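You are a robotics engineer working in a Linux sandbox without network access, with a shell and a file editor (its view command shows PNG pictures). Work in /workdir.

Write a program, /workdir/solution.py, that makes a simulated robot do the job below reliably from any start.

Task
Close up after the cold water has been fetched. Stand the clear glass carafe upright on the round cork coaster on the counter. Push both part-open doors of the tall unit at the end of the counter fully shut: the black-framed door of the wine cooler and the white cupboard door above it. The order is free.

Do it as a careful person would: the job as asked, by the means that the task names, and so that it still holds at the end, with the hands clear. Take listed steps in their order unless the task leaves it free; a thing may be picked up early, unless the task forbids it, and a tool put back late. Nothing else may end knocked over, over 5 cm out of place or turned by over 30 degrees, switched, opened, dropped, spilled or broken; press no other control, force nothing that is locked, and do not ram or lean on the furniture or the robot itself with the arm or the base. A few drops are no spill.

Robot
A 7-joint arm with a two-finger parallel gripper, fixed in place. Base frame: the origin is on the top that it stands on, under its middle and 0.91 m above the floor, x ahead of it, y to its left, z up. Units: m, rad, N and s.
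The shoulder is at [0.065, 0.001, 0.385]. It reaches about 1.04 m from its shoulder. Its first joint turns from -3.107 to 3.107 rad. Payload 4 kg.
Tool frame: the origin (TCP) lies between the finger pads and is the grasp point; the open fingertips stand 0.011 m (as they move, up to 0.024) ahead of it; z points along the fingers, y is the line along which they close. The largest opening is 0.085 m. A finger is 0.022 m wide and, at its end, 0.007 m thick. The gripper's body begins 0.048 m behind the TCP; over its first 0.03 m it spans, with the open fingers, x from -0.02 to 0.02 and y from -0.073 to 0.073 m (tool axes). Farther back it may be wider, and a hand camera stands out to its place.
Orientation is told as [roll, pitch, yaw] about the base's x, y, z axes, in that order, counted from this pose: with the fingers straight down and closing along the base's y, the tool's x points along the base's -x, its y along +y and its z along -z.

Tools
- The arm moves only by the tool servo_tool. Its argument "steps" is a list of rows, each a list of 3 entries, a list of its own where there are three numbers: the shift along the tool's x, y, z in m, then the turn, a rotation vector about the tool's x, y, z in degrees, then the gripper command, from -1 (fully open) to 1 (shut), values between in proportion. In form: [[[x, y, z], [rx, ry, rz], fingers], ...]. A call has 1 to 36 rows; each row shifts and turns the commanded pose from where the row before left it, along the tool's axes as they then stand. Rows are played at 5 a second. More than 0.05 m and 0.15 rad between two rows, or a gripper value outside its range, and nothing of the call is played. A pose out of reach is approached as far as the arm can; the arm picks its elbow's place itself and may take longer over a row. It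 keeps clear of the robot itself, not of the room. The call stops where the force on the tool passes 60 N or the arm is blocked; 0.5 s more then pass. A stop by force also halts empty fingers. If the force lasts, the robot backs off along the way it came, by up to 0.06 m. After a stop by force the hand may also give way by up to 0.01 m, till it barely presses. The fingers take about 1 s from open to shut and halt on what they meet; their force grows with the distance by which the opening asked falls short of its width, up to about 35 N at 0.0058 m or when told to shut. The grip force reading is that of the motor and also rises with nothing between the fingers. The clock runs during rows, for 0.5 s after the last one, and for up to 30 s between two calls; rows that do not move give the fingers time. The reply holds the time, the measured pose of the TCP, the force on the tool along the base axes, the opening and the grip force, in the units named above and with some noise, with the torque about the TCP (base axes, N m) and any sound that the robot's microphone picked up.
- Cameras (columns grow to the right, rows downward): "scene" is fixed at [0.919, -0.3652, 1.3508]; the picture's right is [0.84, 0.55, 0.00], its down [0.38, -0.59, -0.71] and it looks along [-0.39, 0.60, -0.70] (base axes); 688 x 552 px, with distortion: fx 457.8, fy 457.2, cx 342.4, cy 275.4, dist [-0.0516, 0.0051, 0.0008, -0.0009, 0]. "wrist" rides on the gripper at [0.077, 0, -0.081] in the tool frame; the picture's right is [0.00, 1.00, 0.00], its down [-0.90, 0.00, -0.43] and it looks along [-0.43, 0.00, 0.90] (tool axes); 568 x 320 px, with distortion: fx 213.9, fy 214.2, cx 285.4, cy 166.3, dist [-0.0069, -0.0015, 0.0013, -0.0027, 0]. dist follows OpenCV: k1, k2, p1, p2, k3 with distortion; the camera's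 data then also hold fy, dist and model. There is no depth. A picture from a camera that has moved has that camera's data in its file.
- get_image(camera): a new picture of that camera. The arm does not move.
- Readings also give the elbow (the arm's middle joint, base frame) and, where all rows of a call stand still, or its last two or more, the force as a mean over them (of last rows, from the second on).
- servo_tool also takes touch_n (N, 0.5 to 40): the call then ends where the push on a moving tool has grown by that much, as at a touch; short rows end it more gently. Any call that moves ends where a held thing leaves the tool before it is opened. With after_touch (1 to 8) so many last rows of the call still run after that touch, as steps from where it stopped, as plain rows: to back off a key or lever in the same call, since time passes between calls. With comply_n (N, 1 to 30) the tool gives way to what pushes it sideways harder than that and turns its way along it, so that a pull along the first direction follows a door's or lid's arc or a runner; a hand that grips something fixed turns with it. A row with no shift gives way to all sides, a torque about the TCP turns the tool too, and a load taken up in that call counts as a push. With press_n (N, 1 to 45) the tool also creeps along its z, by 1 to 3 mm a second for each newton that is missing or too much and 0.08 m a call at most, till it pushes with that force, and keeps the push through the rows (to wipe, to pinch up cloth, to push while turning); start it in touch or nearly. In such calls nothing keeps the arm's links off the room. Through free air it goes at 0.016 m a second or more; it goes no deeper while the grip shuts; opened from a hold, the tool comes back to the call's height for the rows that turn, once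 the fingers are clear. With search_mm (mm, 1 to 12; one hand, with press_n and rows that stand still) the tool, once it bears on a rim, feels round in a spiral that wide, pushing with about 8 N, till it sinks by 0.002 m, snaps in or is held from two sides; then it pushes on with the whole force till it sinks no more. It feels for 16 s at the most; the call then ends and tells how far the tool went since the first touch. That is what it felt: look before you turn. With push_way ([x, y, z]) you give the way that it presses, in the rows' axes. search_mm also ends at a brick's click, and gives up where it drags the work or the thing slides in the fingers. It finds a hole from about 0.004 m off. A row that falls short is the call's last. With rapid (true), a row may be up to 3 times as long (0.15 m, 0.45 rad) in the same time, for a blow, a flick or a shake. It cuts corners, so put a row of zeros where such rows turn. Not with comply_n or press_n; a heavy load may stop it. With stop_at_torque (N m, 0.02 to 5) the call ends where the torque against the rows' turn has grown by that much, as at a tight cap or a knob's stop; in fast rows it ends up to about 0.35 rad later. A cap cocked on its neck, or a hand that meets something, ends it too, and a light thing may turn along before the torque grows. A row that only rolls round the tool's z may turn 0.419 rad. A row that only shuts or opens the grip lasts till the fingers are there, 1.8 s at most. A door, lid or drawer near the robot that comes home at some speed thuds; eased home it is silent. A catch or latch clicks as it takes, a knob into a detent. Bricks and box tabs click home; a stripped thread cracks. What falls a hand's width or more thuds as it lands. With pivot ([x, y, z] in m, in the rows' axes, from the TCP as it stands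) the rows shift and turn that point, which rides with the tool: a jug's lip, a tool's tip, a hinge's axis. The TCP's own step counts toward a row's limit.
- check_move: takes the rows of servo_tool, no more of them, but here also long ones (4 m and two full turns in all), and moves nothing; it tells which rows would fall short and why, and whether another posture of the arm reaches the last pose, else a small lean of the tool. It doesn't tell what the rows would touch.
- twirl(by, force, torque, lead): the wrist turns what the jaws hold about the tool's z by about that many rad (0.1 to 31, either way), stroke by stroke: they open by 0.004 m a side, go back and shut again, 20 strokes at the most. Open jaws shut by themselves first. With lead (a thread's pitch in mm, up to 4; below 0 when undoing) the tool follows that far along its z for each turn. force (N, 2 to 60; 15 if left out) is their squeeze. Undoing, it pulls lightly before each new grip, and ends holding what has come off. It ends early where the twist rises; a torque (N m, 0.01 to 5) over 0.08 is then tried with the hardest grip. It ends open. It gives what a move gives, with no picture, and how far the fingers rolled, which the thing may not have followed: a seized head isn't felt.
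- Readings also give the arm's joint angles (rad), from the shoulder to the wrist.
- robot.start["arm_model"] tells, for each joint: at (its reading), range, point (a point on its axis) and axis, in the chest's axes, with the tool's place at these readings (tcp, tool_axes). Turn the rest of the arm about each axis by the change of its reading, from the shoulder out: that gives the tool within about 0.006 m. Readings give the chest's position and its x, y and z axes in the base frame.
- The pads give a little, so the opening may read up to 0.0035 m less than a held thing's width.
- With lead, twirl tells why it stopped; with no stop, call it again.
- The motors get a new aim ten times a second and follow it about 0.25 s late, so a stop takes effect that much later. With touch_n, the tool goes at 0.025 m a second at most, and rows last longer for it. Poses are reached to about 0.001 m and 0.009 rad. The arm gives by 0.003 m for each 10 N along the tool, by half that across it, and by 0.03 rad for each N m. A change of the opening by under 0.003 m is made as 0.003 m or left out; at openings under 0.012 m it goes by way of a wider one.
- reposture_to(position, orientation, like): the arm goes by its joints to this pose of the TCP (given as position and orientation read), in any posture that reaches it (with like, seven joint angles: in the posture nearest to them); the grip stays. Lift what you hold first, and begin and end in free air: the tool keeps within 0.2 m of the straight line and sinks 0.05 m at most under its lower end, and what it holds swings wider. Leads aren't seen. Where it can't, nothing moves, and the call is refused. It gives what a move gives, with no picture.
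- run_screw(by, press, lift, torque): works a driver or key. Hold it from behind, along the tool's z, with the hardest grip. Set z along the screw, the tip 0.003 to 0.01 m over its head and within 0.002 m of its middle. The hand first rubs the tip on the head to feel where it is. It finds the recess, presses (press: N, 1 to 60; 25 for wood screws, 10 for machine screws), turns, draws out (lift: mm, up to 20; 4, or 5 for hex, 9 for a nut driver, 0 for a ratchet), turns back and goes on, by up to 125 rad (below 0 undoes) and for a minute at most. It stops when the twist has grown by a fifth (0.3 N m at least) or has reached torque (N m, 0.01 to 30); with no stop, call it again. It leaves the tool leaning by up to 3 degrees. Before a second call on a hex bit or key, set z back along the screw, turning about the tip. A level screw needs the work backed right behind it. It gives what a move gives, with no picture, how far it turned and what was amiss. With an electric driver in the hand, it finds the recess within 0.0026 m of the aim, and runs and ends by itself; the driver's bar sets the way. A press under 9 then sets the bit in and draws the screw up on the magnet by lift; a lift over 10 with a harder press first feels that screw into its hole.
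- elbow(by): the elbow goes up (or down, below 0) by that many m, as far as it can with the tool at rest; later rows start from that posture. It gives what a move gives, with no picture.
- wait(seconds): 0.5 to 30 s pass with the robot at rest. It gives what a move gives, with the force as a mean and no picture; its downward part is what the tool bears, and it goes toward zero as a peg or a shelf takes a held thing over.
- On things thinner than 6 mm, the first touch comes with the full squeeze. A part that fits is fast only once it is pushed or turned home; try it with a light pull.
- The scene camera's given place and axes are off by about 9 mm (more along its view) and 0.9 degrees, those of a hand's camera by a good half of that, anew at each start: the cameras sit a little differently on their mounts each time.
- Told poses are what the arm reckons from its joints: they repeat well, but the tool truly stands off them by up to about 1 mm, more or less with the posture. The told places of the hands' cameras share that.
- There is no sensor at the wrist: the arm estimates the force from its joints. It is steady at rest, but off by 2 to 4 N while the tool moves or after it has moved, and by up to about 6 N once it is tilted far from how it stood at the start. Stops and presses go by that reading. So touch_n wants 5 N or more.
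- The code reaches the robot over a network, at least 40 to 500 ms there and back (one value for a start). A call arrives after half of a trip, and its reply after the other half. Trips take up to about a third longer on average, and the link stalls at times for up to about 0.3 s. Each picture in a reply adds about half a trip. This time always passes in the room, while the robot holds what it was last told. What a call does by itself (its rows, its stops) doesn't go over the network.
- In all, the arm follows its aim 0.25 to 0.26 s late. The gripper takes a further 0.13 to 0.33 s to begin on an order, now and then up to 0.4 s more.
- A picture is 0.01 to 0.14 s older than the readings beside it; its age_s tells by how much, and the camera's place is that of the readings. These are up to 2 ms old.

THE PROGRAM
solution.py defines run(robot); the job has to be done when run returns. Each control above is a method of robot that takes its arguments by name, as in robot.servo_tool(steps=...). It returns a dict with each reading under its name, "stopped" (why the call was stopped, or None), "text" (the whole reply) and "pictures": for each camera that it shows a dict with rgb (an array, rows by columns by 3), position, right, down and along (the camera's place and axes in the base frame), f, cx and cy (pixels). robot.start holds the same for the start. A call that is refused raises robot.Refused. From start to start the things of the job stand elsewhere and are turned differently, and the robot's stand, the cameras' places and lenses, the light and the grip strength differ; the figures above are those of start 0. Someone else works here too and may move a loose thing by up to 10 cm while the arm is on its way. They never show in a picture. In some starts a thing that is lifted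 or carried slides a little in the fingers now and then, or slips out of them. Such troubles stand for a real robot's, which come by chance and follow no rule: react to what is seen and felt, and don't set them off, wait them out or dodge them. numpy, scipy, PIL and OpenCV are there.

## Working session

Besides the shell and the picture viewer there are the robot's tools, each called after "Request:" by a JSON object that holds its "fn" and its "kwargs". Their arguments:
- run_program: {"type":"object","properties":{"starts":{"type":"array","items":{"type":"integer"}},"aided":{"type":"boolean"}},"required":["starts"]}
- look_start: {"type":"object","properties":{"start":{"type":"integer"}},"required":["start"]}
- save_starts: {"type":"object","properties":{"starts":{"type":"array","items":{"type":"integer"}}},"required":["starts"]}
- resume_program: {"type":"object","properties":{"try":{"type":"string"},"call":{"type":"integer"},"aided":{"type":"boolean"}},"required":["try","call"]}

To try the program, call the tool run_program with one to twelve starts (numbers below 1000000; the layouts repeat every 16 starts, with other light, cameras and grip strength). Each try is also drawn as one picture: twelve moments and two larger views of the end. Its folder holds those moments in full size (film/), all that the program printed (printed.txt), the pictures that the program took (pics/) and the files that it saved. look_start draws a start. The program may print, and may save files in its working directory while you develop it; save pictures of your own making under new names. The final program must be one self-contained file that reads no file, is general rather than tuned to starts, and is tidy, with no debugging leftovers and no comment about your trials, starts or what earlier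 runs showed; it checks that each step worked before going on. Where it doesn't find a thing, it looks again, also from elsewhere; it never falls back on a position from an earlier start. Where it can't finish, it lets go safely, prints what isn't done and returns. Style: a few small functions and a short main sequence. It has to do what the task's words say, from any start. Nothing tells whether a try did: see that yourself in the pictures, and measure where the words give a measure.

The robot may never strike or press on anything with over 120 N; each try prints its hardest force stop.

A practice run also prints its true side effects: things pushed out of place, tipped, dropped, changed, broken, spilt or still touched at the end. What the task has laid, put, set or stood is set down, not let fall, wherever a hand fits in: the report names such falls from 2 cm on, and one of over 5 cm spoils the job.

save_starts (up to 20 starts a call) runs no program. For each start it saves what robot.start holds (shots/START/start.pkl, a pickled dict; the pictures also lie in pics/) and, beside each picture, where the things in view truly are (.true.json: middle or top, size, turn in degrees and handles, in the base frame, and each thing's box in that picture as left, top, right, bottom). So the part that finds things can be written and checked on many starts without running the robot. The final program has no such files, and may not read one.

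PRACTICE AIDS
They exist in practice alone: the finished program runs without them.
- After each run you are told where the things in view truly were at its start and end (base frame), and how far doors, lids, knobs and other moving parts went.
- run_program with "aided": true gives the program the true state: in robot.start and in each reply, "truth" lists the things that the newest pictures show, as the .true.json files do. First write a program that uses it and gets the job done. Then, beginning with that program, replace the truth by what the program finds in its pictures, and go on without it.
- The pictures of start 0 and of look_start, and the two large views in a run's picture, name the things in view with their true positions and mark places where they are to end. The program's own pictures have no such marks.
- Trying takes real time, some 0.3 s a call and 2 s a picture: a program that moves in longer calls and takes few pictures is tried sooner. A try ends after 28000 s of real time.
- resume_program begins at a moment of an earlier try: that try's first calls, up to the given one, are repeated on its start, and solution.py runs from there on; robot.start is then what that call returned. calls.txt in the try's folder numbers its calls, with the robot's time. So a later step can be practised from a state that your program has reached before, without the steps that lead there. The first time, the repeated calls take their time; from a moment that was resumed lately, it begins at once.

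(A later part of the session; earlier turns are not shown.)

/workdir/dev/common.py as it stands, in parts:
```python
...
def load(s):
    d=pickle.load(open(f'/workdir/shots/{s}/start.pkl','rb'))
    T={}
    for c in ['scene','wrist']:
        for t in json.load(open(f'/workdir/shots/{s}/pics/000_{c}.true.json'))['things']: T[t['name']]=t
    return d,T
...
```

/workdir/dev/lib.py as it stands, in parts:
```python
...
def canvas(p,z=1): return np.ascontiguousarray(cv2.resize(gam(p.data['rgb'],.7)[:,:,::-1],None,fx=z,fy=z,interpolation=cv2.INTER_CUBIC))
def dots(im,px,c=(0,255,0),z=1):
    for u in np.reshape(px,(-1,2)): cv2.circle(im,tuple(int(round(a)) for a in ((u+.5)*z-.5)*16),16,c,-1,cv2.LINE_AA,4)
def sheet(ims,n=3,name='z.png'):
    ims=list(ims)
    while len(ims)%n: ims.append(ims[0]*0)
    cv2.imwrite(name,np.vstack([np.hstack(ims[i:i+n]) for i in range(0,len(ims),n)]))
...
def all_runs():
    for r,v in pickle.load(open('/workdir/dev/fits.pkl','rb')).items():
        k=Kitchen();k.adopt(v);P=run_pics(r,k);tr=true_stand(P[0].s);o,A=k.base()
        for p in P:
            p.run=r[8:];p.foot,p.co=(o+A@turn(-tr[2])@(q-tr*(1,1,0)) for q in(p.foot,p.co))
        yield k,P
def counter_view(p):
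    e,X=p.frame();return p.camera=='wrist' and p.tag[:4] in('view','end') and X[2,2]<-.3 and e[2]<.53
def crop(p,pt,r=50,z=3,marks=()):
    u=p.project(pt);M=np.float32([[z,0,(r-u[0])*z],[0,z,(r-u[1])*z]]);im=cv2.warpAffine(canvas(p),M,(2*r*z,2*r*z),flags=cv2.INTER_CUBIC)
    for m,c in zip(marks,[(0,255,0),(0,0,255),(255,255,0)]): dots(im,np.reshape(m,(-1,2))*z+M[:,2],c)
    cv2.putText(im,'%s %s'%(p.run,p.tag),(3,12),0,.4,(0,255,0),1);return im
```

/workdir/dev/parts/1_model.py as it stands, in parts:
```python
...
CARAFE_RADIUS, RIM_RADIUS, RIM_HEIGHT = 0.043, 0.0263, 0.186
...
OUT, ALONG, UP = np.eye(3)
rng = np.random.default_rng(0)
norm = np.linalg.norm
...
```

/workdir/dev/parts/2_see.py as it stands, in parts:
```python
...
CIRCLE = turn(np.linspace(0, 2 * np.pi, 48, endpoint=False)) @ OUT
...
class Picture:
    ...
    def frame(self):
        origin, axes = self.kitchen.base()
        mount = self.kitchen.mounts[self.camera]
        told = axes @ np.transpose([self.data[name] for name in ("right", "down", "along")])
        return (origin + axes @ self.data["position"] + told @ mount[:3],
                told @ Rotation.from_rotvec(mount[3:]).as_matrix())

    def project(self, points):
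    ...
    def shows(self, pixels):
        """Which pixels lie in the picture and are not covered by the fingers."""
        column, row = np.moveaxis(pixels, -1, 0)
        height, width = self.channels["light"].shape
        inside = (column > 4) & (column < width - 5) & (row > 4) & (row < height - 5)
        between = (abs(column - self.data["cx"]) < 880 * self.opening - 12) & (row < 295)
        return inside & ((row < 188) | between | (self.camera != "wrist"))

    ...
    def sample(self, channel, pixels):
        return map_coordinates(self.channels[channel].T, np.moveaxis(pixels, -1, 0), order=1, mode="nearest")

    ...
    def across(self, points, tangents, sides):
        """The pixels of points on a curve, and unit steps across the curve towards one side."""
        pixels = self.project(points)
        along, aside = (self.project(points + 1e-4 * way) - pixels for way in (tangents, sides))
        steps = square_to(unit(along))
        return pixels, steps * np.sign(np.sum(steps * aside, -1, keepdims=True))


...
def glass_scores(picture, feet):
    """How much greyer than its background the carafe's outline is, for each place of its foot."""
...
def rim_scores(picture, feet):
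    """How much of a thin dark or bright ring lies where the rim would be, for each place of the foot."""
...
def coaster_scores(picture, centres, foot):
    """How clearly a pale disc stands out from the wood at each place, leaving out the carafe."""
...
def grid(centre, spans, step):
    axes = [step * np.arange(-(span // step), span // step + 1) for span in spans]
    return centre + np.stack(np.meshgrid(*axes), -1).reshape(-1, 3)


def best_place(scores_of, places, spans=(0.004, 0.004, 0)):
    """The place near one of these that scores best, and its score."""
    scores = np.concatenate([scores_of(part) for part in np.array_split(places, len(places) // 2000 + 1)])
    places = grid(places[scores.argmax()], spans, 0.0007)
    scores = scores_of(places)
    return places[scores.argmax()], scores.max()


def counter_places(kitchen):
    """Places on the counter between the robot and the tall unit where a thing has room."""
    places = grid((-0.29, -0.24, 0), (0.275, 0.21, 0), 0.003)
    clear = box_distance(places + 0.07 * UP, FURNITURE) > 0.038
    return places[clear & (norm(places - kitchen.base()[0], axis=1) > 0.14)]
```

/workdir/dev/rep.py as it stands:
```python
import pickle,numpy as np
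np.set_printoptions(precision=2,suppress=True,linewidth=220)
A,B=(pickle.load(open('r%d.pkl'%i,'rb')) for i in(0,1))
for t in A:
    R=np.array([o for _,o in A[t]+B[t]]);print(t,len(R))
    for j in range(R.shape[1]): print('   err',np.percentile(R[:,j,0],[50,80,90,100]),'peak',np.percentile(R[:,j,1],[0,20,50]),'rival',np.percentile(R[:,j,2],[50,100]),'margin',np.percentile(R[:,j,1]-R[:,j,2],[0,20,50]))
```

View /workdir/start0/pics/000_scene.png

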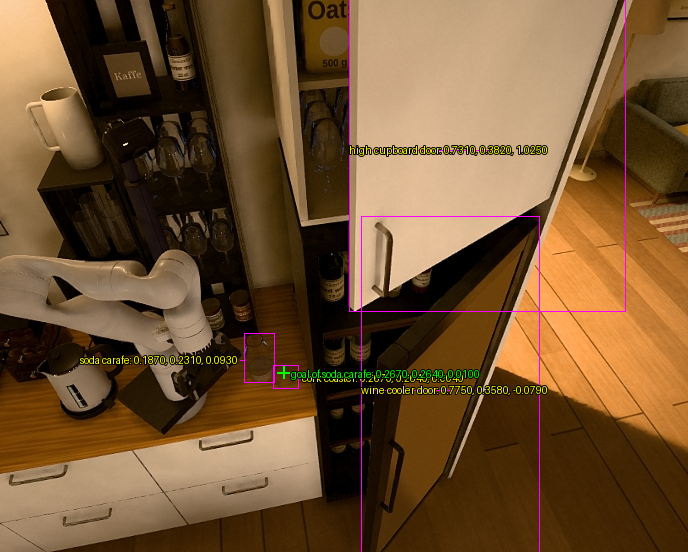

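```bash
cd /workdir/dev; cat > t_glob.py <<'E'
from lib import *
R={}
for k,P in list(all_runs())[int(sys.argv[1])::2]:
    F=counter_places(k)
    for p in P:
        if p.camera!='wrist': continue
        if counter_view(p): t='end' if p.tag=='end' else 'low' if p.tag=='view1' else 'far' if p.frame()[0][0]>-.05 else 'near'
        elif p.tag in('hover','left'): t=p.tag
        else: continue
        o=[];t0=time.time()
        d=norm((F-p.foot)[:,:2],axis=1)
        G=F+.003*UP
        r=np.concatenate([rim_scores(p,g) for g in np.array_split(G,10)]);g=np.concatenate([glass_scores(p,g) for g in np.array_split(G,10)])
        t1=time.time()
        for S in (r+.7*g,r+g,g):
            b=S.argmax();o.append((d[b]*1000,S[d<.012].max(),S[d>.04].max()))
        S=np.concatenate([coaster_scores(p,g+.007*UP,p.foot) for g in np.array_split(F,10)]);d=norm((F-p.co)[:,:2],axis=1);b=S.argmax();o.append((d[b]*1000,S[d<.012].max(),S[d>.04].max()))
        R.setdefault(t,[]).append((p.run,o))
    print(p.run,len(F),t1-t0,time.time()-t1,flush=True)
pickle.dump(R,open('r%s.pkl'%sys.argv[1],'wb'))
E
export OMP_NUM_THREADS=1; (python t_glob.py 0 >o1 2>&1 & python t_glob.py 1 >o2 2>&1; wait); tail -n 3 o1 o2; python rep.py
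```

```text
==> o1 <==
014_start55 11451 1.2773423194885254 1.4745023250579834
015_start27 13069 1.446115493774414 1.7086215019226074
015_start46 12631 1.446115493774414 1.7114596366882324

==> o2 <==
014_start69 13011 1.510040044784546 1.7771937847137451
015_start41 12991 1.501939296722412 1.752457857131958
015_start73 12936 1.495271921157837 1.7596797943115234
far 32
   err [3.39 5.75 6.97 9.9 ] peak [0.58 0.67 0.78] rival [0.35 0.54] margin [0.23 0.33 0.43]
   err [3.36 5.75 6.97 9.9 ] peak [0.8  0.89 1.03] rival [0.44 0.69] margin [0.32 0.45 0.59]
   err [ 3.72  7.23  8.88 11.88] peak [0.61 0.79 0.88] rival [0.4  0.58] margin [0.17 0.39 0.48]
   err [2.13 3.4  3.57 4.61] peak [0.4  0.52 0.62] rival [0.22 0.29] margin [0.16 0.31 0.42]
low 11
   err [ 8.55 10.56 10.79 16.84] peak [0.69 0.7  0.77] rival [0.4  0.47] margin [0.28 0.29 0.33]
   err [ 8.55 10.56 10.79 16.84] peak [0.94 0.96 1.02] rival [0.55 0.64] margin [0.37 0.41 0.46]
   err [ 4.35  8.16 13.87 14.4 ] peak [0.82 0.88 0.91] rival [0.46 0.61] margin [0.31 0.36 0.39]
   err [  3.42   5.91 204.64 458.94] peak [0.   0.47 0.52] rival [0.26 0.47] margin [-0.27  0.05  0.24]
near 28
   err [ 2.07  4.86  5.44 10.81] peak [0.65 0.72 0.78] rival [0.32 0.49] margin [0.22 0.36 0.44]
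   err [ 2.07  5.21  5.73 10.81] peak [0.88 0.91 1.  ] rival [0.44 0.69] margin [0.26 0.43 0.58]
   err [ 4.07  6.91  7.68 16.07] peak [0.63 0.73 0.8 ] rival [0.41 0.67] margin [0.11 0.29 0.38]
   err [  2.44   3.15  54.76 348.85] peak [0.   0.48 0.63] rival [0.21 0.31] margin [-0.24  0.23  0.41]
hover 14
   err [ 2.01  2.78  3.08 13.24] peak [0.37 0.58 0.7 ] rival [0.3  0.35] margin [0.07 0.32 0.4 ]
   err [ 2.01  2.78  3.08 13.24] peak [0.46 0.7  0.79] rival [0.37 0.46] margin [0.09 0.33 0.43]
   err [  5.44  12.59  16.86 361.63] peak [0.31 0.37 0.58] rival [0.28 0.44] margin [-0.06  0.1   0.24]
   err [161.75 238.28 255.25 291.17] peak [0. 0. 0.] rival [0.21 0.41] margin [-0.29 -0.24 -0.18]
left 14
   err [1.71 2.48 3.63 6.14] peak [0.55 0.6  0.75] rival [0.31 0.49] margin [0.11 0.27 0.4 ]
   err [ 1.98  6.31 12.71 18.9 ] peak [0.59 0.69 0.91] rival [0.4  0.57] margin [0.11 0.26 0.52]
   err [ 10.48  17.64  21.27 527.99] peak [0.32 0.46 0.58] rival [0.31 0.49] margin [-0.11  0.13  0.27]
   err [110.72 159.97 201.86 406.14] peak [0. 0. 0.] rival [0.25 0.3 ] margin [-0.3  -0.27 -0.24]
end 10
   err [ 2.34  3.66  5.13 17.97] peak [0.41 0.47 0.7 ] rival [0.26 0.32] margin [0.17 0.21 0.44]
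   err [ 2.34  4.18  7.25 17.97] peak [0.53 0.59 0.81] rival [0.33 0.41] margin [0.14 0.33 0.53]
   err [ 2.9   5.32  9.93 17.97] peak [0.38 0.43 0.59] rival [0.27 0.39] margin [0.01 0.16 0.38]
   err [ 49.57 178.16 189.88 213.58] peak [0. 0. 0.] rival [0.22 0.32] margin [-0.3  -0.27 -0.2 ]
```

```bash
cd /workdir/dev; rm -f z.png; cat > x.py <<'E'
from lib import *
ims=[]
for k,P in all_runs():
    for p in P:
        if p.tag=='end' or (p.tag=='view' and norm(p.foot-p.co)<.09): ims.append(crop(p,p.foot+.05*UP,r=70,z=2.5 and 3))
sheet(ims,4)
E
OMP_NUM_THREADS=1 python x.py
```

```text
(no output)
```

View /workdir/dev/z.png

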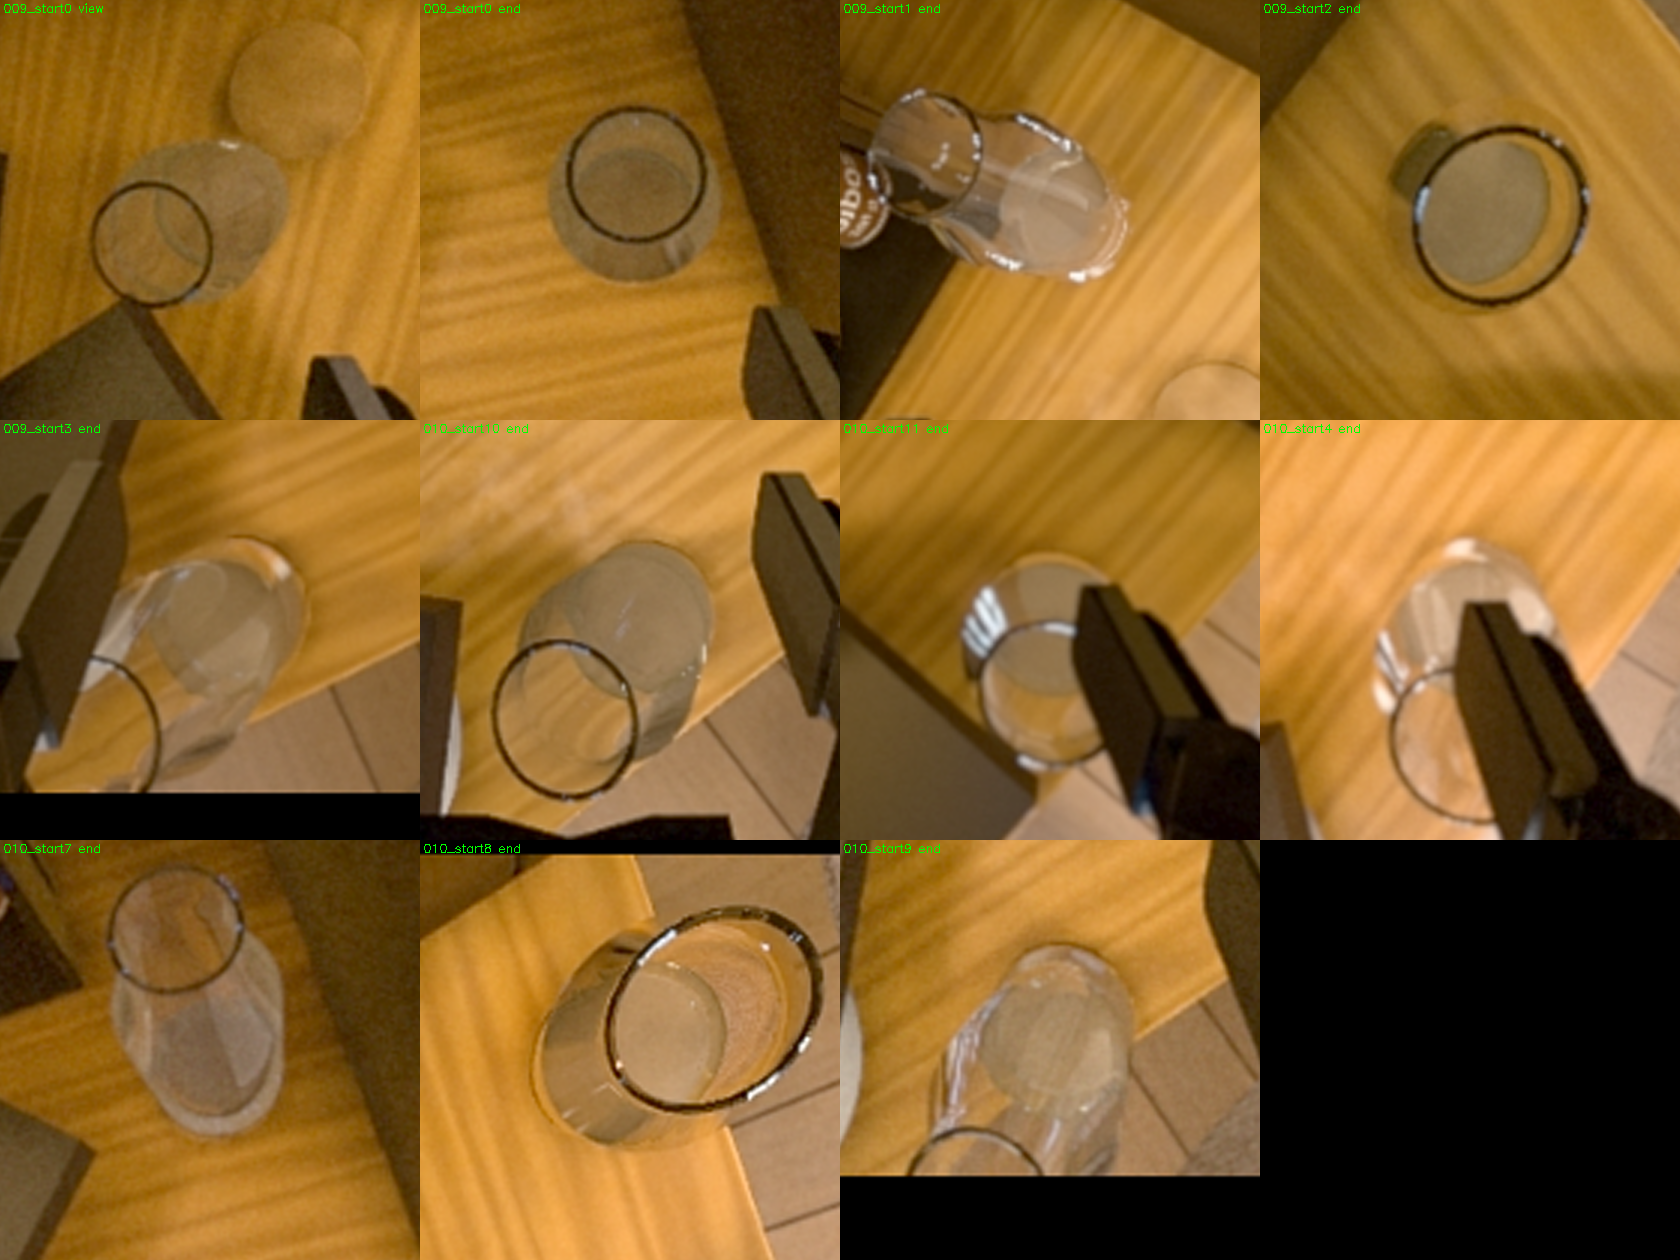

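```bash
cd /workdir/dev; cat > t_hand.py <<'E'
from lib import *
for k,P in all_runs():
    o=[]
    for p in P:
        if p.camera!='wrist' or p.tag not in('hover','down','grip','carry','set','open','left'): continue
        f,s=best_place(lambda F:rim_scores(p,F),grid(p.foot+rng.uniform(-.004,.004,3),(.016,.016,.02),.002),(.002,)*3)
        o.append('%s %s %.2f%s'%(p.tag[0],np.int32(np.round((f-p.foot)*1000)),s,' T%.0f'%p.tilt if p.tilt>1.5 else ''))
    if o: print(p.run,' | '.join(o))
E
OMP_NUM_THREADS=1 python t_hand.py
```

```text
009_start0 h [1 1 0] 0.87 | d [1 1 1] 0.88 | d [1 1 1] 0.79 | g [1 1 2] 0.68 | c [ 1  0 -2] 0.68 | c [1 1 2] 0.68 | c [ 0 -1  0] 0.68 | c [1 0 6] 0.65 | s [1 0 1] 0.67 | o [ 2 -1  9] 0.72 | l [0 0 2] 0.88
009_start1 h [-1  0  1] 0.50 | d [ 0 -1  2] 0.65 | d [ 2 -1  3] 0.65 | g [ 0 -2  2] 0.64 | c [ -5 -12   5] 0.45 T8 | c [  2 -14   1] 0.48 T7 | c [  7  -9 -25] 0.37 T29 | c [-19 -20 -22] 0.00 | s [-15 -20 -25] 0.00 | o [ -2   0 -16] 0.39 | l [-2  2  3] 0.27
009_start2 h [1 1 2] 0.52 | d [2 2 3] 0.57 | d [0 0 1] 0.59 | g [1 0 1] 0.66 | c [0 1 0] 0.64 | c [0 2 1] 0.54 | c [0 1 0] 0.60 | c [1 1 0] 0.63 | s [0 1 1] 0.67 | o [1 2 1] 0.61 | l [1 0 1] 0.69
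009_start3 h [1 0 3] 0.49 | d [ 0 -1  1] 0.56 | d [10 11 16] 0.41 | g [-2 -1  0] 0.45 | c [-1  0  0] 0.52 | c [-2 -1  0] 0.45 | c [-1  0  1] 0.56 | c [1 0 1] 0.66 | s [-2  3  2] 0.54 | o [11  9 16] 0.53 | l [0 1 1] 0.68 | h [1 0 0] 0.65 | d [ 2 -1  2] 0.72 | d [3 0 2] 0.61 | g [ 0 -1  0] 0.54 | c [2 0 2] 0.49 | c [ 1  1 -1] 0.50 | c [1 0 0] 0.55 | c [3 1 0] 0.46 | s [2 0 0] 0.46 | o [2 0 2] 0.53 | l [1 0 1] 0.49
010_start10 h [0 1 2] 0.64 | d [0 1 1] 0.67 | d [0 1 2] 0.84 | g [ 1  0 -6] 0.65 | c [  2   1 -12] 0.61 | c [ 1  1 -6] 0.65 | c [0 2 3] 0.80 | c [ 1  3 -9] 0.66 | c [0 2 2] 0.81 | c [0 1 0] 0.80 | c [ 7  1 16] 0.67 | s [0 1 2] 0.81 | o [0 1 0] 0.84 | l [0 1 1] 0.88
010_start11 h [ 1  1 -1] 0.54 | d [0 0 0] 0.56 | d [-1  1  3] 0.64 | g [-1  0  3] 0.61 | c [ 2  1 -5] 0.61 | c [-1  1  4] 0.61 | c [ 7 -2 16] 0.58 | c [ 0 -1  4] 0.64 | c [0 1 2] 0.72 | c [1 1 2] 0.74 | c [ 3  1 20] 0.58 | c [-1  0  2] 0.72 | s [-1  1  2] 0.73 | o [-1  1  1] 0.84 | l [1 0 4] 0.66
010_start4 h [-1  2 -3] 0.47 | d [-1  0 -1] 0.48 | d [0 0 0] 0.38 | g [ 0 -1  1] 0.38 | c [ 1 -4  2] 0.39 | c [ 2 -3  2] 0.39 | c [ 2 -6  2] 0.42 | c [-2 -1  0] 0.44 | c [ 3 -3  2] 0.41 | c [ 2 -1  0] 0.45 | c [ 3 -5  3] 0.64 | c [ 2 -3  1] 0.57 | s [ 1 -3  1] 0.57 | o [ 1 -2  1] 0.58 | l [ 1 -3  3] 0.76
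010_start5 h [-2  1 -2] 0.38 | d [ 1 -1  1] 0.43 | d [0 0 1] 0.58 | g [0 1 0] 0.60 | c [ 1 -3  1] 0.59 | c [ 0 -2  1] 0.58 | c [ 0 -3  2] 0.56 | c [ 0 -2  1] 0.53 | c [-1  0 -1] 0.50 | c [ 2 -3  1] 0.69 | c [ 2 -2  1] 0.65 | c [ 0 -2  0] 0.60 | c [ 2 -4  1] 0.59 | c [ 4 -4  2] 0.57 | s [ 4 -1  2] 0.59 | o [1 1 1] 0.60 | l [-1  0 -1] 0.70
010_start7 h [-2  1 -4] 0.38 | d [-1  1 -3] 0.39 | d [ 0 -2  2] 0.38 | g [ 1 -2  3] 0.43 | c [ 1 -1  1] 0.42 | c [ 1 -2  1] 0.44 | c [ 1 -2  1] 0.47 | c [ 1 -2  1] 0.48 | c [ 1 -1  1] 0.48 | c [ 1 -1  2] 0.49 | c [ 0 -1  1] 0.47 | c [ 1 -2  3] 0.46 | s [ 2 -1  2] 0.46 | o [-2  0  0] 0.60 | l [ 1 -2  4] 0.48
010_start8 h [-2 -3 -3] 0.52 | d [-3 -4 -4] 0.52 | d [2 3 5] 0.49 | g [-2  1 -1] 0.42 | c [-11 -13  20] 0.39 | c [-18 -13  18] 0.51 | c [14 -6 11] 0.37 | c [-2 -1  0] 0.51 | c [0 0 1] 0.51 | s [0 0 2] 0.61 | o [0 0 1] 0.63 | l [1 2 3] 0.59 | h [-2  1 -2] 0.49 | d [2 0 3] 0.46 | d [-1  0  0] 0.56 | g [0 0 1] 0.49 | c [1 0 1] 0.57 | s [1 0 1] 0.56 | o [-1  0  0] 0.56 | l [0 0 1] 0.62 | h [0 0 1] 0.59 | d [1 0 2] 0.58 | d [ 0 -1  0] 0.47 | g [-2  0  0] 0.50 | c [3 0 1] 0.46 | c [-1  0  0] 0.48 | c [1 1 2] 0.50 | c [-1 -1  1] 0.48 | c [1 0 1] 0.57 | c [0 2 2] 0.56 | c [-2  0  0] 0.60 | c [-1 -2 -1] 0.67 | c [0 1 1] 0.68 | s [-1  0  1] 0.69 | o [0 1 1] 0.62 | l [0 1 2] 0.83
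010_start9 h [1 0 3] 0.78 | d [1 1 3] 0.80 | d [4 1 9] 0.64 | g [0 1 1] 0.66 | c [ 5  1 12] 0.54 | c [0 1 1] 0.66 | c [-1  0  0] 0.64 | c [0 0 2] 0.65 | c [0 0 0] 0.68 | s [0 0 1] 0.69 | o [0 1 1] 0.74 | l [1 0 4] 0.79
```

```bash
cd /workdir/dev; rm -f z.png; cat > x.py <<'E'
from lib import *
ims=[]
want={'010_start10':[('carry',0)],'010_start11':[('carry',6)],'009_start3':[('down',1),('open',0)],'010_start8':[('grip',0),('carry',0),('carry',1)],'009_start1':[('grip',0),('carry',0)],'010_start4':[('grip',0),('carry',2)],'009_start0':[('open',0)]}
for k,P in all_runs():
    for t,i in want.get(P[0].run,[]):
        p=[p for p in P if p.tag==t][i]
        f,s=best_place(lambda F:rim_scores(p,F),grid(p.foot,(.016,.016,.02),.002),(.002,)*3)
        im=canvas(p);m=p.shows(np.moveaxis(np.mgrid[:568,:320],0,-1)).T;e=cv2.morphologyEx(np.uint8(m),cv2.MORPH_GRADIENT,np.ones((2,2)));im[e>0]=(255,255,0)
        dots(im,p.project(f+RIM_HEIGHT*UP+RIM_RADIUS*CIRCLE[::2]),(0,0,255));cv2.putText(im,'%s %s %.2f gap %.4f'%(p.run,t,s,p.opening),(5,20),0,.6,(0,255,0),2);ims.append(im)
sheet(ims,3)
E
OMP_NUM_THREADS=1 python x.py
```

```text
(no output)
```

View /workdir/dev/z.png

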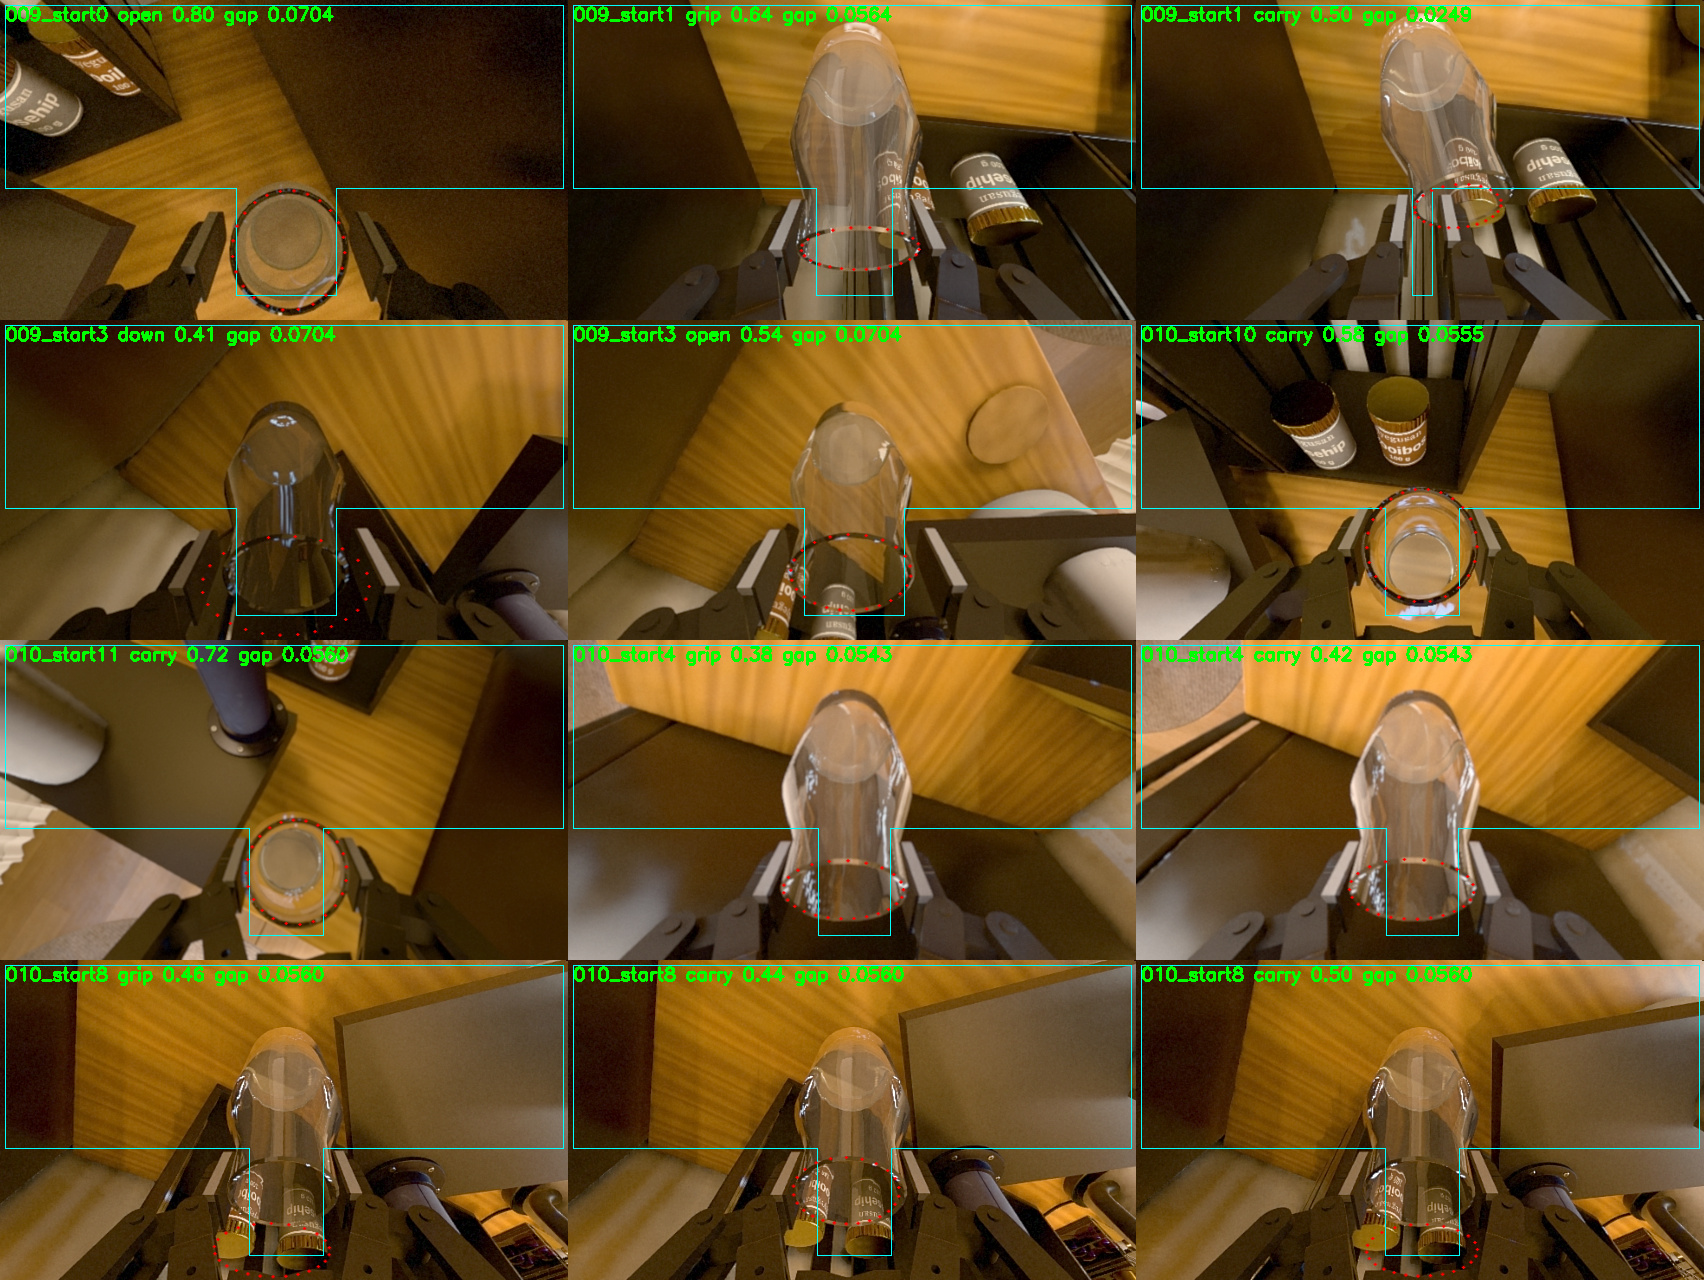

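```bash
cd /workdir/dev; cat > t_hand.py <<'E'
from lib import *
def ring(picture, feet):
    points = feet[:, None] + RIM_HEIGHT * UP + RIM_RADIUS * CIRCLE
    pixels, steps = picture.across(points, np.cross(UP, CIRCLE), CIRCLE)
    steps *= 1 + 0.35 / norm(points - picture.frame()[0], axis=-1, keepdims=True)
    lights = [picture.sample("light", pixels + side * steps) for side in (0, -1, 1)]
    return np.mean(np.tanh(abs(lights[0] - np.median(lights, axis=0)) / 0.06)*(pixels[...,1]<318),axis=1)
for k,P in list(all_runs())[int(sys.argv[1])::2]:
    o=[]
    for p in P:
        if p.camera!='wrist' or p.tag not in('hover','down','grip','carry','set','open','left'): continue
        G=grid(p.foot+rng.uniform(-.004,.004,3),(.016,.016,.02),.002)
        f,s=best_place(lambda F:ring(p,F),G,(.004,)*3)
        u=lambda F:p.project(F+RIM_HEIGHT*UP)
        r=ring(p,G[norm(G-f,axis=1)>.007]).max()
        o.append('%s %s %.2f/%.2f%s'%(p.tag[0],np.int32(np.round((f-p.foot)*1000)),s,r,' T%.0f'%p.tilt if p.tilt>1.5 else ''))
    if o: print(p.run,' | '.join(o))
E
export OMP_NUM_THREADS=1; (python t_hand.py 0 >o1 2>&1 & python t_hand.py 1 >o2 2>&1; wait); cat o1 o2
```

```text
009_start0 h [1 1 0] 0.98/0.54 | d [1 1 1] 0.99/0.52 | d [1 1 2] 0.97/0.55 | g [1 1 2] 0.83/0.48 | c [2 0 2] 0.79/0.45 | c [1 1 2] 0.85/0.45 | c [ 1 -1  1] 0.79/0.50 | c [0 0 2] 0.80/0.52 | s [0 0 2] 0.79/0.45 | o [1 0 1] 0.98/0.58 | l [0 0 2] 0.98/0.56
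009_start2 h [1 2 3] 0.59/0.42 | d [2 2 2] 0.64/0.41 | d [0 1 1] 0.67/0.54 | g [1 1 1] 0.70/0.54 | c [2 3 2] 0.71/0.52 | c [1 2 2] 0.60/0.48 | c [1 1 0] 0.63/0.50 | c [1 2 1] 0.59/0.47 | s [1 2 2] 0.64/0.51 | o [0 2 1] 0.71/0.55 | l [1 1 1] 0.79/0.51
010_start11 h [1 1 3] 0.64/0.57 | d [0 0 2] 0.72/0.57 | d [0 2 2] 0.72/0.50 | g [-1  1  3] 0.62/0.46 | c [0 0 3] 0.60/0.54 | c [-1  0  2] 0.63/0.49 | c [-1 -2  7] 0.63/0.51 | c [ -1  -3 -18] 0.60/0.57 | c [-1  0  1] 0.68/0.53 | c [1 1 0] 0.69/0.48 | c [-3  0  7] 0.69/0.61 | c [0 1 0] 0.71/0.57 | s [0 1 0] 0.69/0.51 | o [ 0  1 -1] 0.92/0.52 | l [0 0 5] 0.74/0.50
010_start4 h [-1  0 -1] 0.53/0.37 | d [-1  0 -1] 0.54/0.40 | d [-2  2 -2] 0.40/0.36 | g [ 3 -2  1] 0.40/0.37 | c [-2  1 -3] 0.41/0.36 | c [-1  4 -3] 0.41/0.36 | c [-3 -3  0] 0.48/0.39 | c [-1 -2  0] 0.49/0.39 | c [ 0 -2  1] 0.54/0.41 | c [ 0 -2  0] 0.54/0.42 | c [ 1 -3  2] 0.63/0.48 | c [-8  3 -2] 0.57/0.53 | s [ 1 -1  1] 0.62/0.51 | o [ 0 -2  0] 0.62/0.52 | l [ 1 -3  2] 0.86/0.55
010_start8 h [2 0 2] 0.63/0.52 | d [2 1 3] 0.61/0.57 | d [1 1 1] 0.65/0.46 | g [ 0 -1  0] 0.55/0.42 | c [ 0 -1  0] 0.52/0.40 | c [5 2 6] 0.50/0.47 | c [1 1 2] 0.53/0.45 | c [2 1 1] 0.62/0.49 | c [ 0 -3  0] 0.58/0.46 | s [1 0 1] 0.65/0.56 | o [0 0 1] 0.68/0.53 | l [1 2 2] 0.68/0.47 | h [2 1 4] 0.60/0.43 | d [3 0 3] 0.52/0.40 | d [-1  1  0] 0.67/0.49 | g [2 0 2] 0.55/0.49 | c [1 0 1] 0.58/0.44 | s [2 1 2] 0.59/0.51 | o [1 0 1] 0.64/0.52 | l [-1  0  1] 0.67/0.50 | h [-1  0  0] 0.69/0.45 | d [1 1 2] 0.68/0.46 | d [1 1 2] 0.59/0.51 | g [0 1 2] 0.54/0.46 | c [1 1 2] 0.55/0.48 | c [0 1 2] 0.54/0.44 | c [1 3 2] 0.52/0.45 | c [0 0 1] 0.57/0.43 | c [-3  0 -1] 0.59/0.49 | c [1 1 2] 0.63/0.53 | c [1 1 2] 0.62/0.51 | c [-1  0  0] 0.67/0.50 | c [0 0 1] 0.67/0.48 | s [1 1 2] 0.68/0.45 | o [0 0 2] 0.69/0.47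 | l [1 1 3] 0.94/0.67
009_start1 h [-1 -1  1] 0.56/0.43 | d [ 1 -1  3] 0.72/0.48 | d [-2 -1  1] 0.76/0.49 | g [ 1 -1  2] 0.71/0.51 | c [ 3 -8  2] 0.36/0.34 T8 | c [ -1 -15  -1] 0.46/0.34 T7 | c [ -3  16 -22] 0.23/0.21 T29 | c [ 13  -3 -16] 0.25/0.20 | s [ -6 -18 -15] 0.07/0.06 | o [-3 -1 -3] 0.22/0.19 | l [ 18 -16 -12] 0.21/0.18
009_start3 h [0 0 2] 0.55/0.35 | d [1 0 1] 0.63/0.44 | d [ 0 -3  0] 0.48/0.33 | g [-1  0  1] 0.48/0.32 | c [1 1 2] 0.52/0.37 | c [ 1 -1  1] 0.57/0.44 | c [-1 -2  0] 0.59/0.43 | c [1 1 1] 0.67/0.48 | s [0 1 2] 0.59/0.49 | o [0 0 1] 0.66/0.44 | l [-1 -1 -1] 0.79/0.60 | h [2 0 1] 0.77/0.49 | d [1 0 1] 0.82/0.47 | d [ 2  0 -1] 0.72/0.41 | g [1 1 1] 0.68/0.41 | c [1 1 1] 0.67/0.43 | c [1 1 0] 0.67/0.39 | c [ 1 -1  0] 0.64/0.42 | c [2 0 0] 0.56/0.41 | s [2 0 2] 0.59/0.40 | o [ 1  1 -1] 0.68/0.41 | l [2 0 2] 0.55/0.50
010_start10 h [1 1 3] 0.71/0.52 | d [0 1 1] 0.76/0.51 | d [0 0 1] 0.96/0.49 | g [0 1 2] 0.74/0.49 | c [0 2 2] 0.69/0.46 | c [-1  2  2] 0.84/0.55 | c [0 2 2] 0.82/0.58 | c [0 1 2] 0.85/0.55 | c [0 2 3] 0.87/0.54 | c [0 1 3] 0.81/0.55 | c [0 1 2] 0.89/0.51 | s [0 0 2] 0.85/0.48 | o [0 1 1] 0.99/0.48 | l [0 0 2] 0.99/0.66
010_start5 h [-1  0 -1] 0.47/0.36 | d [ 1 -2  2] 0.48/0.36 | d [ 1 -1  1] 0.51/0.37 | g [0 1 0] 0.53/0.37 | c [ 0 -1  0] 0.49/0.37 | c [ 1 -2  2] 0.50/0.39 | c [ 0 -4  2] 0.53/0.40 | c [ 1 -2  1] 0.50/0.39 | c [ 2 -3  1] 0.58/0.40 | c [ 1 -3  0] 0.69/0.43 | c [ 2 -1  1] 0.67/0.49 | c [-1 -2  0] 0.66/0.44 | c [-1 -1 -1] 0.61/0.47 | c [ 1 -3  0] 0.62/0.44 | s [-2 -2  0] 0.64/0.44 | o [ 3 -3  2] 0.66/0.56 | l [-1  0 -1] 0.80/0.53
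010_start7 h [-1  1 -3] 0.43/0.34 | d [-1  1 -3] 0.43/0.33 | d [ 1 -1  1] 0.39/0.32 | g [ 0 -2  2] 0.40/0.34 | c [-1 -3  1] 0.38/0.36 | c [ 5 -8 14] 0.41/0.37 | c [ 1 -3  3] 0.44/0.37 | c [  6 -11  17] 0.42/0.36 | c [ 3 -7 11] 0.40/0.36 | c [ 1 -1  1] 0.46/0.35 | c [-1 -1  1] 0.47/0.39 | c [ 0 -3  2] 0.46/0.38 | s [ 1 -3  2] 0.45/0.35 | o [-2  0  0] 0.65/0.46 | l [ 0 -1  2] 0.54/0.45
010_start9 h [1 0 4] 0.87/0.68 | d [1 0 3] 0.90/0.53 | d [1 1 2] 0.89/0.44 | g [  3   1 -19] 0.50/0.46 | c [0 0 1] 0.53/0.48 | c [0 1 2] 0.64/0.44 | c [0 1 1] 0.62/0.44 | c [0 1 0] 0.60/0.39 | c [1 1 1] 0.64/0.42 | s [0 1 2] 0.62/0.46 | o [0 0 1] 0.92/0.50 | l [1 0 3] 0.89/0.60
```

```bash
cd /workdir/dev; cat > x.py <<'E'
from lib import *
for r in ['009_start1','010_start1','010_start8','010_start9','010_start7']:
    try: st,log=pickle.load(open(f'../runs/{r}/log.pkl','rb'))
    except Exception as e: print(r,e);continue
    print(r);line=''
    for i,(tag,n,k,o) in enumerate(log):
        if tag not in('grip','carry','set','open'): continue
        if 'position' in o: line=' '.join(map(str,(i+1,tag,o['position'],o['contact_force'],o['ft_torque'],o['finger_gap'],o['grasp_force'],(o['stopped'] or '')[:50])))
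        for t in o.get('truth',[]):
            if t['name']=='soda carafe' and n=='get_image': print(line,np.round(t['centre'],4),t['tilt'])
E
OMP_NUM_THREADS=1 python x.py; cat ../runs/010_start1/printed.txt
```

```text
009_start1
69 grip [0.3334, -0.1095, 0.1797] [2.2, -0.7, 0.7] [-0.12, 0.34, 0.04] 0.0564 44.3  [ 0.333 -0.11   0.093] 0
71 carry [0.3329, -0.1099, 0.2105] [1.5, -1.2, 2.3] [-0.12, -0.1, -0.09] 0.0249 2.3 stopped in row 3: the held thing left the tool; th [ 0.326 -0.105  0.097] 8
73 carry [0.3183, -0.1251, 0.2104] [4.0, -1.6, 4.1] [0.44, 0.02, -0.01] 0.0048 42.6  [ 0.312 -0.112  0.097] 7
75 carry [0.2383, -0.1633, 0.2101] [1.0, -1.3, 3.5] [0.04, 0.16, 0.03] 0.0 36.2 stopped in row 13: the held thing left the tool; t [ 0.273 -0.132  0.099] 29
77 carry [0.164, -0.1903, 0.2101] [0.9, -1.3, 0.6] [0.1, 0.04, 0.12] 0.0 35.6  [ 0.32  -0.12   0.093] 0
79 set [0.1642, -0.1907, 0.1742] [0.5, -0.3, 1.1] [-0.06, -0.06, -0.01] 0.0 35.7  [ 0.32  -0.12   0.093] 0
81 open [0.1642, -0.1908, 0.1743] [0.4, -0.2, 1.2] [-0.07, -0.07, -0.02] 0.0699 0.1  [ 0.32  -0.12   0.093] 0
010_start1
010_start8
66 grip [0.0694, 0.2673, 0.1799] [-1.3, 1.1, 0.0] [-0.01, -0.35, -0.05] 0.056 35.0  [0.069 0.268 0.093] 0
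68 carry [0.069, 0.2678, 0.1962] [-0.3, 0.2, -5.6] [-0.05, 0.01, 0.0] 0.056 35.3  [0.069 0.268 0.109] 0
70 carry [0.0892, 0.2859, 0.1963] [-0.3, 0.6, -4.2] [-0.03, -0.12, 0.15] 0.056 35.7  [0.089 0.286 0.109] 0
72 carry [0.1097, 0.3051, 0.1961] [-1.0, 0.7, -5.4] [-0.01, -0.23, -0.02] 0.056 35.4  [0.11  0.305 0.109] 0
74 carry [0.1301, 0.3076, 0.1957] [-0.9, -0.2, -4.8] [-0.07, 0.0, 0.11] 0.0557 34.9  [0.13  0.308 0.106] 0
76 carry [0.1407, 0.2884, 0.1959] [-0.6, 1.1, -5.4] [-0.1, 0.12, 0.1] 0.0557 35.1  [0.141 0.288 0.106] 0
78 set [0.1408, 0.2878, 0.1831] [-0.4, 0.5, -4.4] [0.05, 0.03, 0.18] 0.0557 34.7 stopped in row 9: the force on the tool changed by [0.141 0.288 0.093] 0
80 open [0.1409, 0.2879, 0.1833] [-0.7, 0.5, 1.3] [0.09, -0.01, 0.12] 0.0703 0.1  [0.141 0.288 0.093] 0
96 grip [0.1415, 0.2883, 0.1805] [-1.5, -1.1, 2.4] [0.19, -0.18, 0.01] 0.0543 35.5  [0.141 0.288 0.093] 0
98 carry [0.1402, 0.2882, 0.1969] [-1.7, -1.8, 3.6] [-0.01, -0.01, 0.16] 0.054 8.1  [0.142 0.287 0.093] 0
100 set [0.1406, 0.2889, 0.1969] [-1.9, -0.9, 1.6] [0.04, -0.13, 0.16] 0.054 34.0 stopped in row 3: the force on the tool changed by [0.142 0.287 0.093] 0
102 open [0.1415, 0.289, 0.1968] [-1.3, -0.3, 1.1] [0.05, -0.06, 0.09] 0.0697 0.0  [0.142 0.287 0.093] 0
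116 grip [0.1422, 0.2871, 0.18] [0.4, 0.6, 1.5] [0.02, -0.01, -0.07] 0.056 35.6  [0.142 0.287 0.093] 0
118 carry [0.1423, 0.2877, 0.1954] [-0.1, 1.8, -4.8] [-0.18, -0.13, 0.09] 0.056 36.2  [0.141 0.288 0.108] 0
120 carry [0.1601, 0.268, 0.1951] [0.5, 0.9, -4.5] [-0.14, 0.08, 0.16] 0.056 35.5  [0.159 0.268 0.108] 0
122 carry [0.1804, 0.2452, 0.1957] [-0.3, 0.9, -4.5] [-0.17, -0.08, 0.13] 0.056 35.5  [0.179 0.245 0.109] 0
124 carry [0.1942, 0.2249, 0.196] [-1.1, 1.0, -4.3] [-0.21, -0.16, 0.1] 0.056 35.2  [0.194 0.225 0.109] 0
126 carry [0.227, 0.2098, 0.1955] [-1.0, 0.9, -3.7] [-0.04, -0.21, 0.04] 0.056 35.3  [0.226 0.21  0.109] 0
128 carry [0.243, 0.203, 0.1961] [-0.7, 1.1, -4.4] [-0.04, -0.15, 0.08] 0.056 35.6  [0.242 0.203 0.109] 0
130 carry [0.2757, 0.1883, 0.196] [-0.1, -1.2, -5.4] [0.08, 0.07, 0.03] 0.056 35.6  [0.275 0.188 0.109] 0
132 carry [0.3067, 0.1732, 0.1964] [-1.2, -0.7, -4.1] [0.15, -0.19, -0.05] 0.056 35.2  [0.306 0.174 0.11 ] 0
134 carry [0.3234, 0.1659, 0.195] [-0.8, 0.1, -4.0] [-0.11, -0.1, 0.02] 0.056 35.7  [0.322 0.166 0.108] 0
136 set [0.3219, 0.1658, 0.1871] [-1.0, 0.6, -3.5] [-0.12, -0.14, 0.22] 0.056 35.2 stopped in row 7: the force on the tool changed by [0.321 0.165 0.1  ] 0
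138 open [0.3222, 0.1661, 0.1869] [-1.1, 0.3, 2.3] [0.03, -0.14, 0.2] 0.0708 0.0  [0.322 0.165 0.1  ] 0
010_start9
66 grip [0.1968, 0.183, 0.178] [3.2, -4.3, 1.3] [0.39, 0.12, 0.19] 0.0551 21.6  [0.197 0.183 0.093] 0
68 carry [0.1974, 0.183, 0.1938] [0.8, -4.4, -5.2] [0.51, 0.03, 0.18] 0.0551 21.3  [0.197 0.183 0.109] 0
70 carry [0.2093, 0.1574, 0.1945] [1.7, -3.7, -5.2] [0.43, 0.06, 0.28] 0.0551 21.4  [0.209 0.157 0.109] 0
72 carry [0.222, 0.1324, 0.1943] [0.6, -3.1, -3.4] [0.31, -0.31, 0.17] 0.0551 22.0  [0.222 0.132 0.109] 0
74 carry [0.2309, 0.1054, 0.1939] [0.4, -3.5, -5.2] [0.46, -0.05, 0.23] 0.0551 21.7  [0.231 0.105 0.109] 0
76 carry [0.2385, 0.0768, 0.1944] [1.5, -3.7, -4.3] [0.28, -0.15, 0.31] 0.0551 21.9  [0.238 0.077 0.11 ] 0
78 set [0.2386, 0.0767, 0.185] [1.8, -3.0, -2.8] [0.33, -0.13, 0.44] 0.0551 21.6 stopped in row 8: the force on the tool changed by [0.239 0.077 0.1  ] 0
80 open [0.2385, 0.0767, 0.185] [1.3, -2.8, 1.5] [0.27, -0.13, 0.44] 0.0707 0.1  [0.239 0.077 0.1  ] 0
010_start7
73 grip [0.0431, 0.4532, 0.1796] [0.3, -0.8, 1.8] [-0.06, -0.11, 0.08] 0.0552 35.5  [0.043 0.453 0.093] 0
75 carry [0.0432, 0.4532, 0.1962] [-2.0, -0.4, -3.8] [-0.08, -0.36, 0.05] 0.0552 35.8  [0.043 0.453 0.11 ] 0
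77 carry [0.0582, 0.4389, 0.1959] [-2.3, -0.1, -4.1] [-0.01, -0.33, 0.15] 0.0552 35.3  [0.058 0.439 0.109] 0
79 carry [0.0806, 0.4155, 0.1959] [-1.4, -1.7, -5.2] [0.13, -0.11, 0.2] 0.0552 35.7  [0.08  0.416 0.109] 0
81 carry [0.1026, 0.3929, 0.1952] [-3.3, -0.4, -4.8] [-0.12, -0.37, -0.03] 0.0552 35.7  [0.102 0.393 0.109] 0
83 carry [0.1137, 0.3641, 0.1954] [-2.1, 0.3, -3.8] [-0.37, -0.27, 0.17] 0.0552 35.3  [0.113 0.365 0.109] 0
85 carry [0.1234, 0.3374, 0.196] [-2.3, 0.2, -5.7] [0.01, -0.26, 0.1] 0.0552 35.4  [0.123 0.338 0.109] 0
87 carry [0.1401, 0.3096, 0.196] [-2.2, -0.4, -5.9] [0.05, -0.33, 0.03] 0.0552 35.6  [0.14  0.309 0.109] 0
89 carry [0.1483, 0.301, 0.196] [-1.3, 0.1, -4.5] [0.02, -0.23, 0.15] 0.0552 36.0  [0.149 0.301 0.109] 1
91 set [0.1491, 0.3018, 0.1869] [-1.2, 0.6, -5.6] [-0.07, -0.12, 0.21] 0.0552 35.3 stopped in row 8: the force on the tool changed by [0.149 0.302 0.101] 0
93 open [0.1484, 0.3017, 0.1873] [-0.4, -0.3, -1.1] [0.06, -0.04, 0.23] 0.07 0.0  [0.15  0.302 0.1  ] 0
TROUBLE wine cooler door the arm does not keep to its route clock: 93.1
position: [0.0545, -0.7966, 0.5008]
orientation: [-1.583, 0.249, 1.122]
contact_force: [4.7, -6.1, 0.5]
mean force: [3.69, -5.4, 0.36]
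ft_torque: [0.0, 0.32, 0.58]
finger_gap: 0.0
grasp_force: 36.7
joint angles: [-2.051, 1.443, -1.667, 0.213, 0.082, 1.391, 0.103]
elbow: [-0.143, -0.364, 0.4449]
joints allow a turn about the tool's z of: [3.142, -2.967]
chest position: [-0.0001, -0.0001, 0.3848]
chest axes: [[1.0, 0.0, 0.0], [0.0, 1.0, 0.0], [0.0, 0.0, 1.0]]
```

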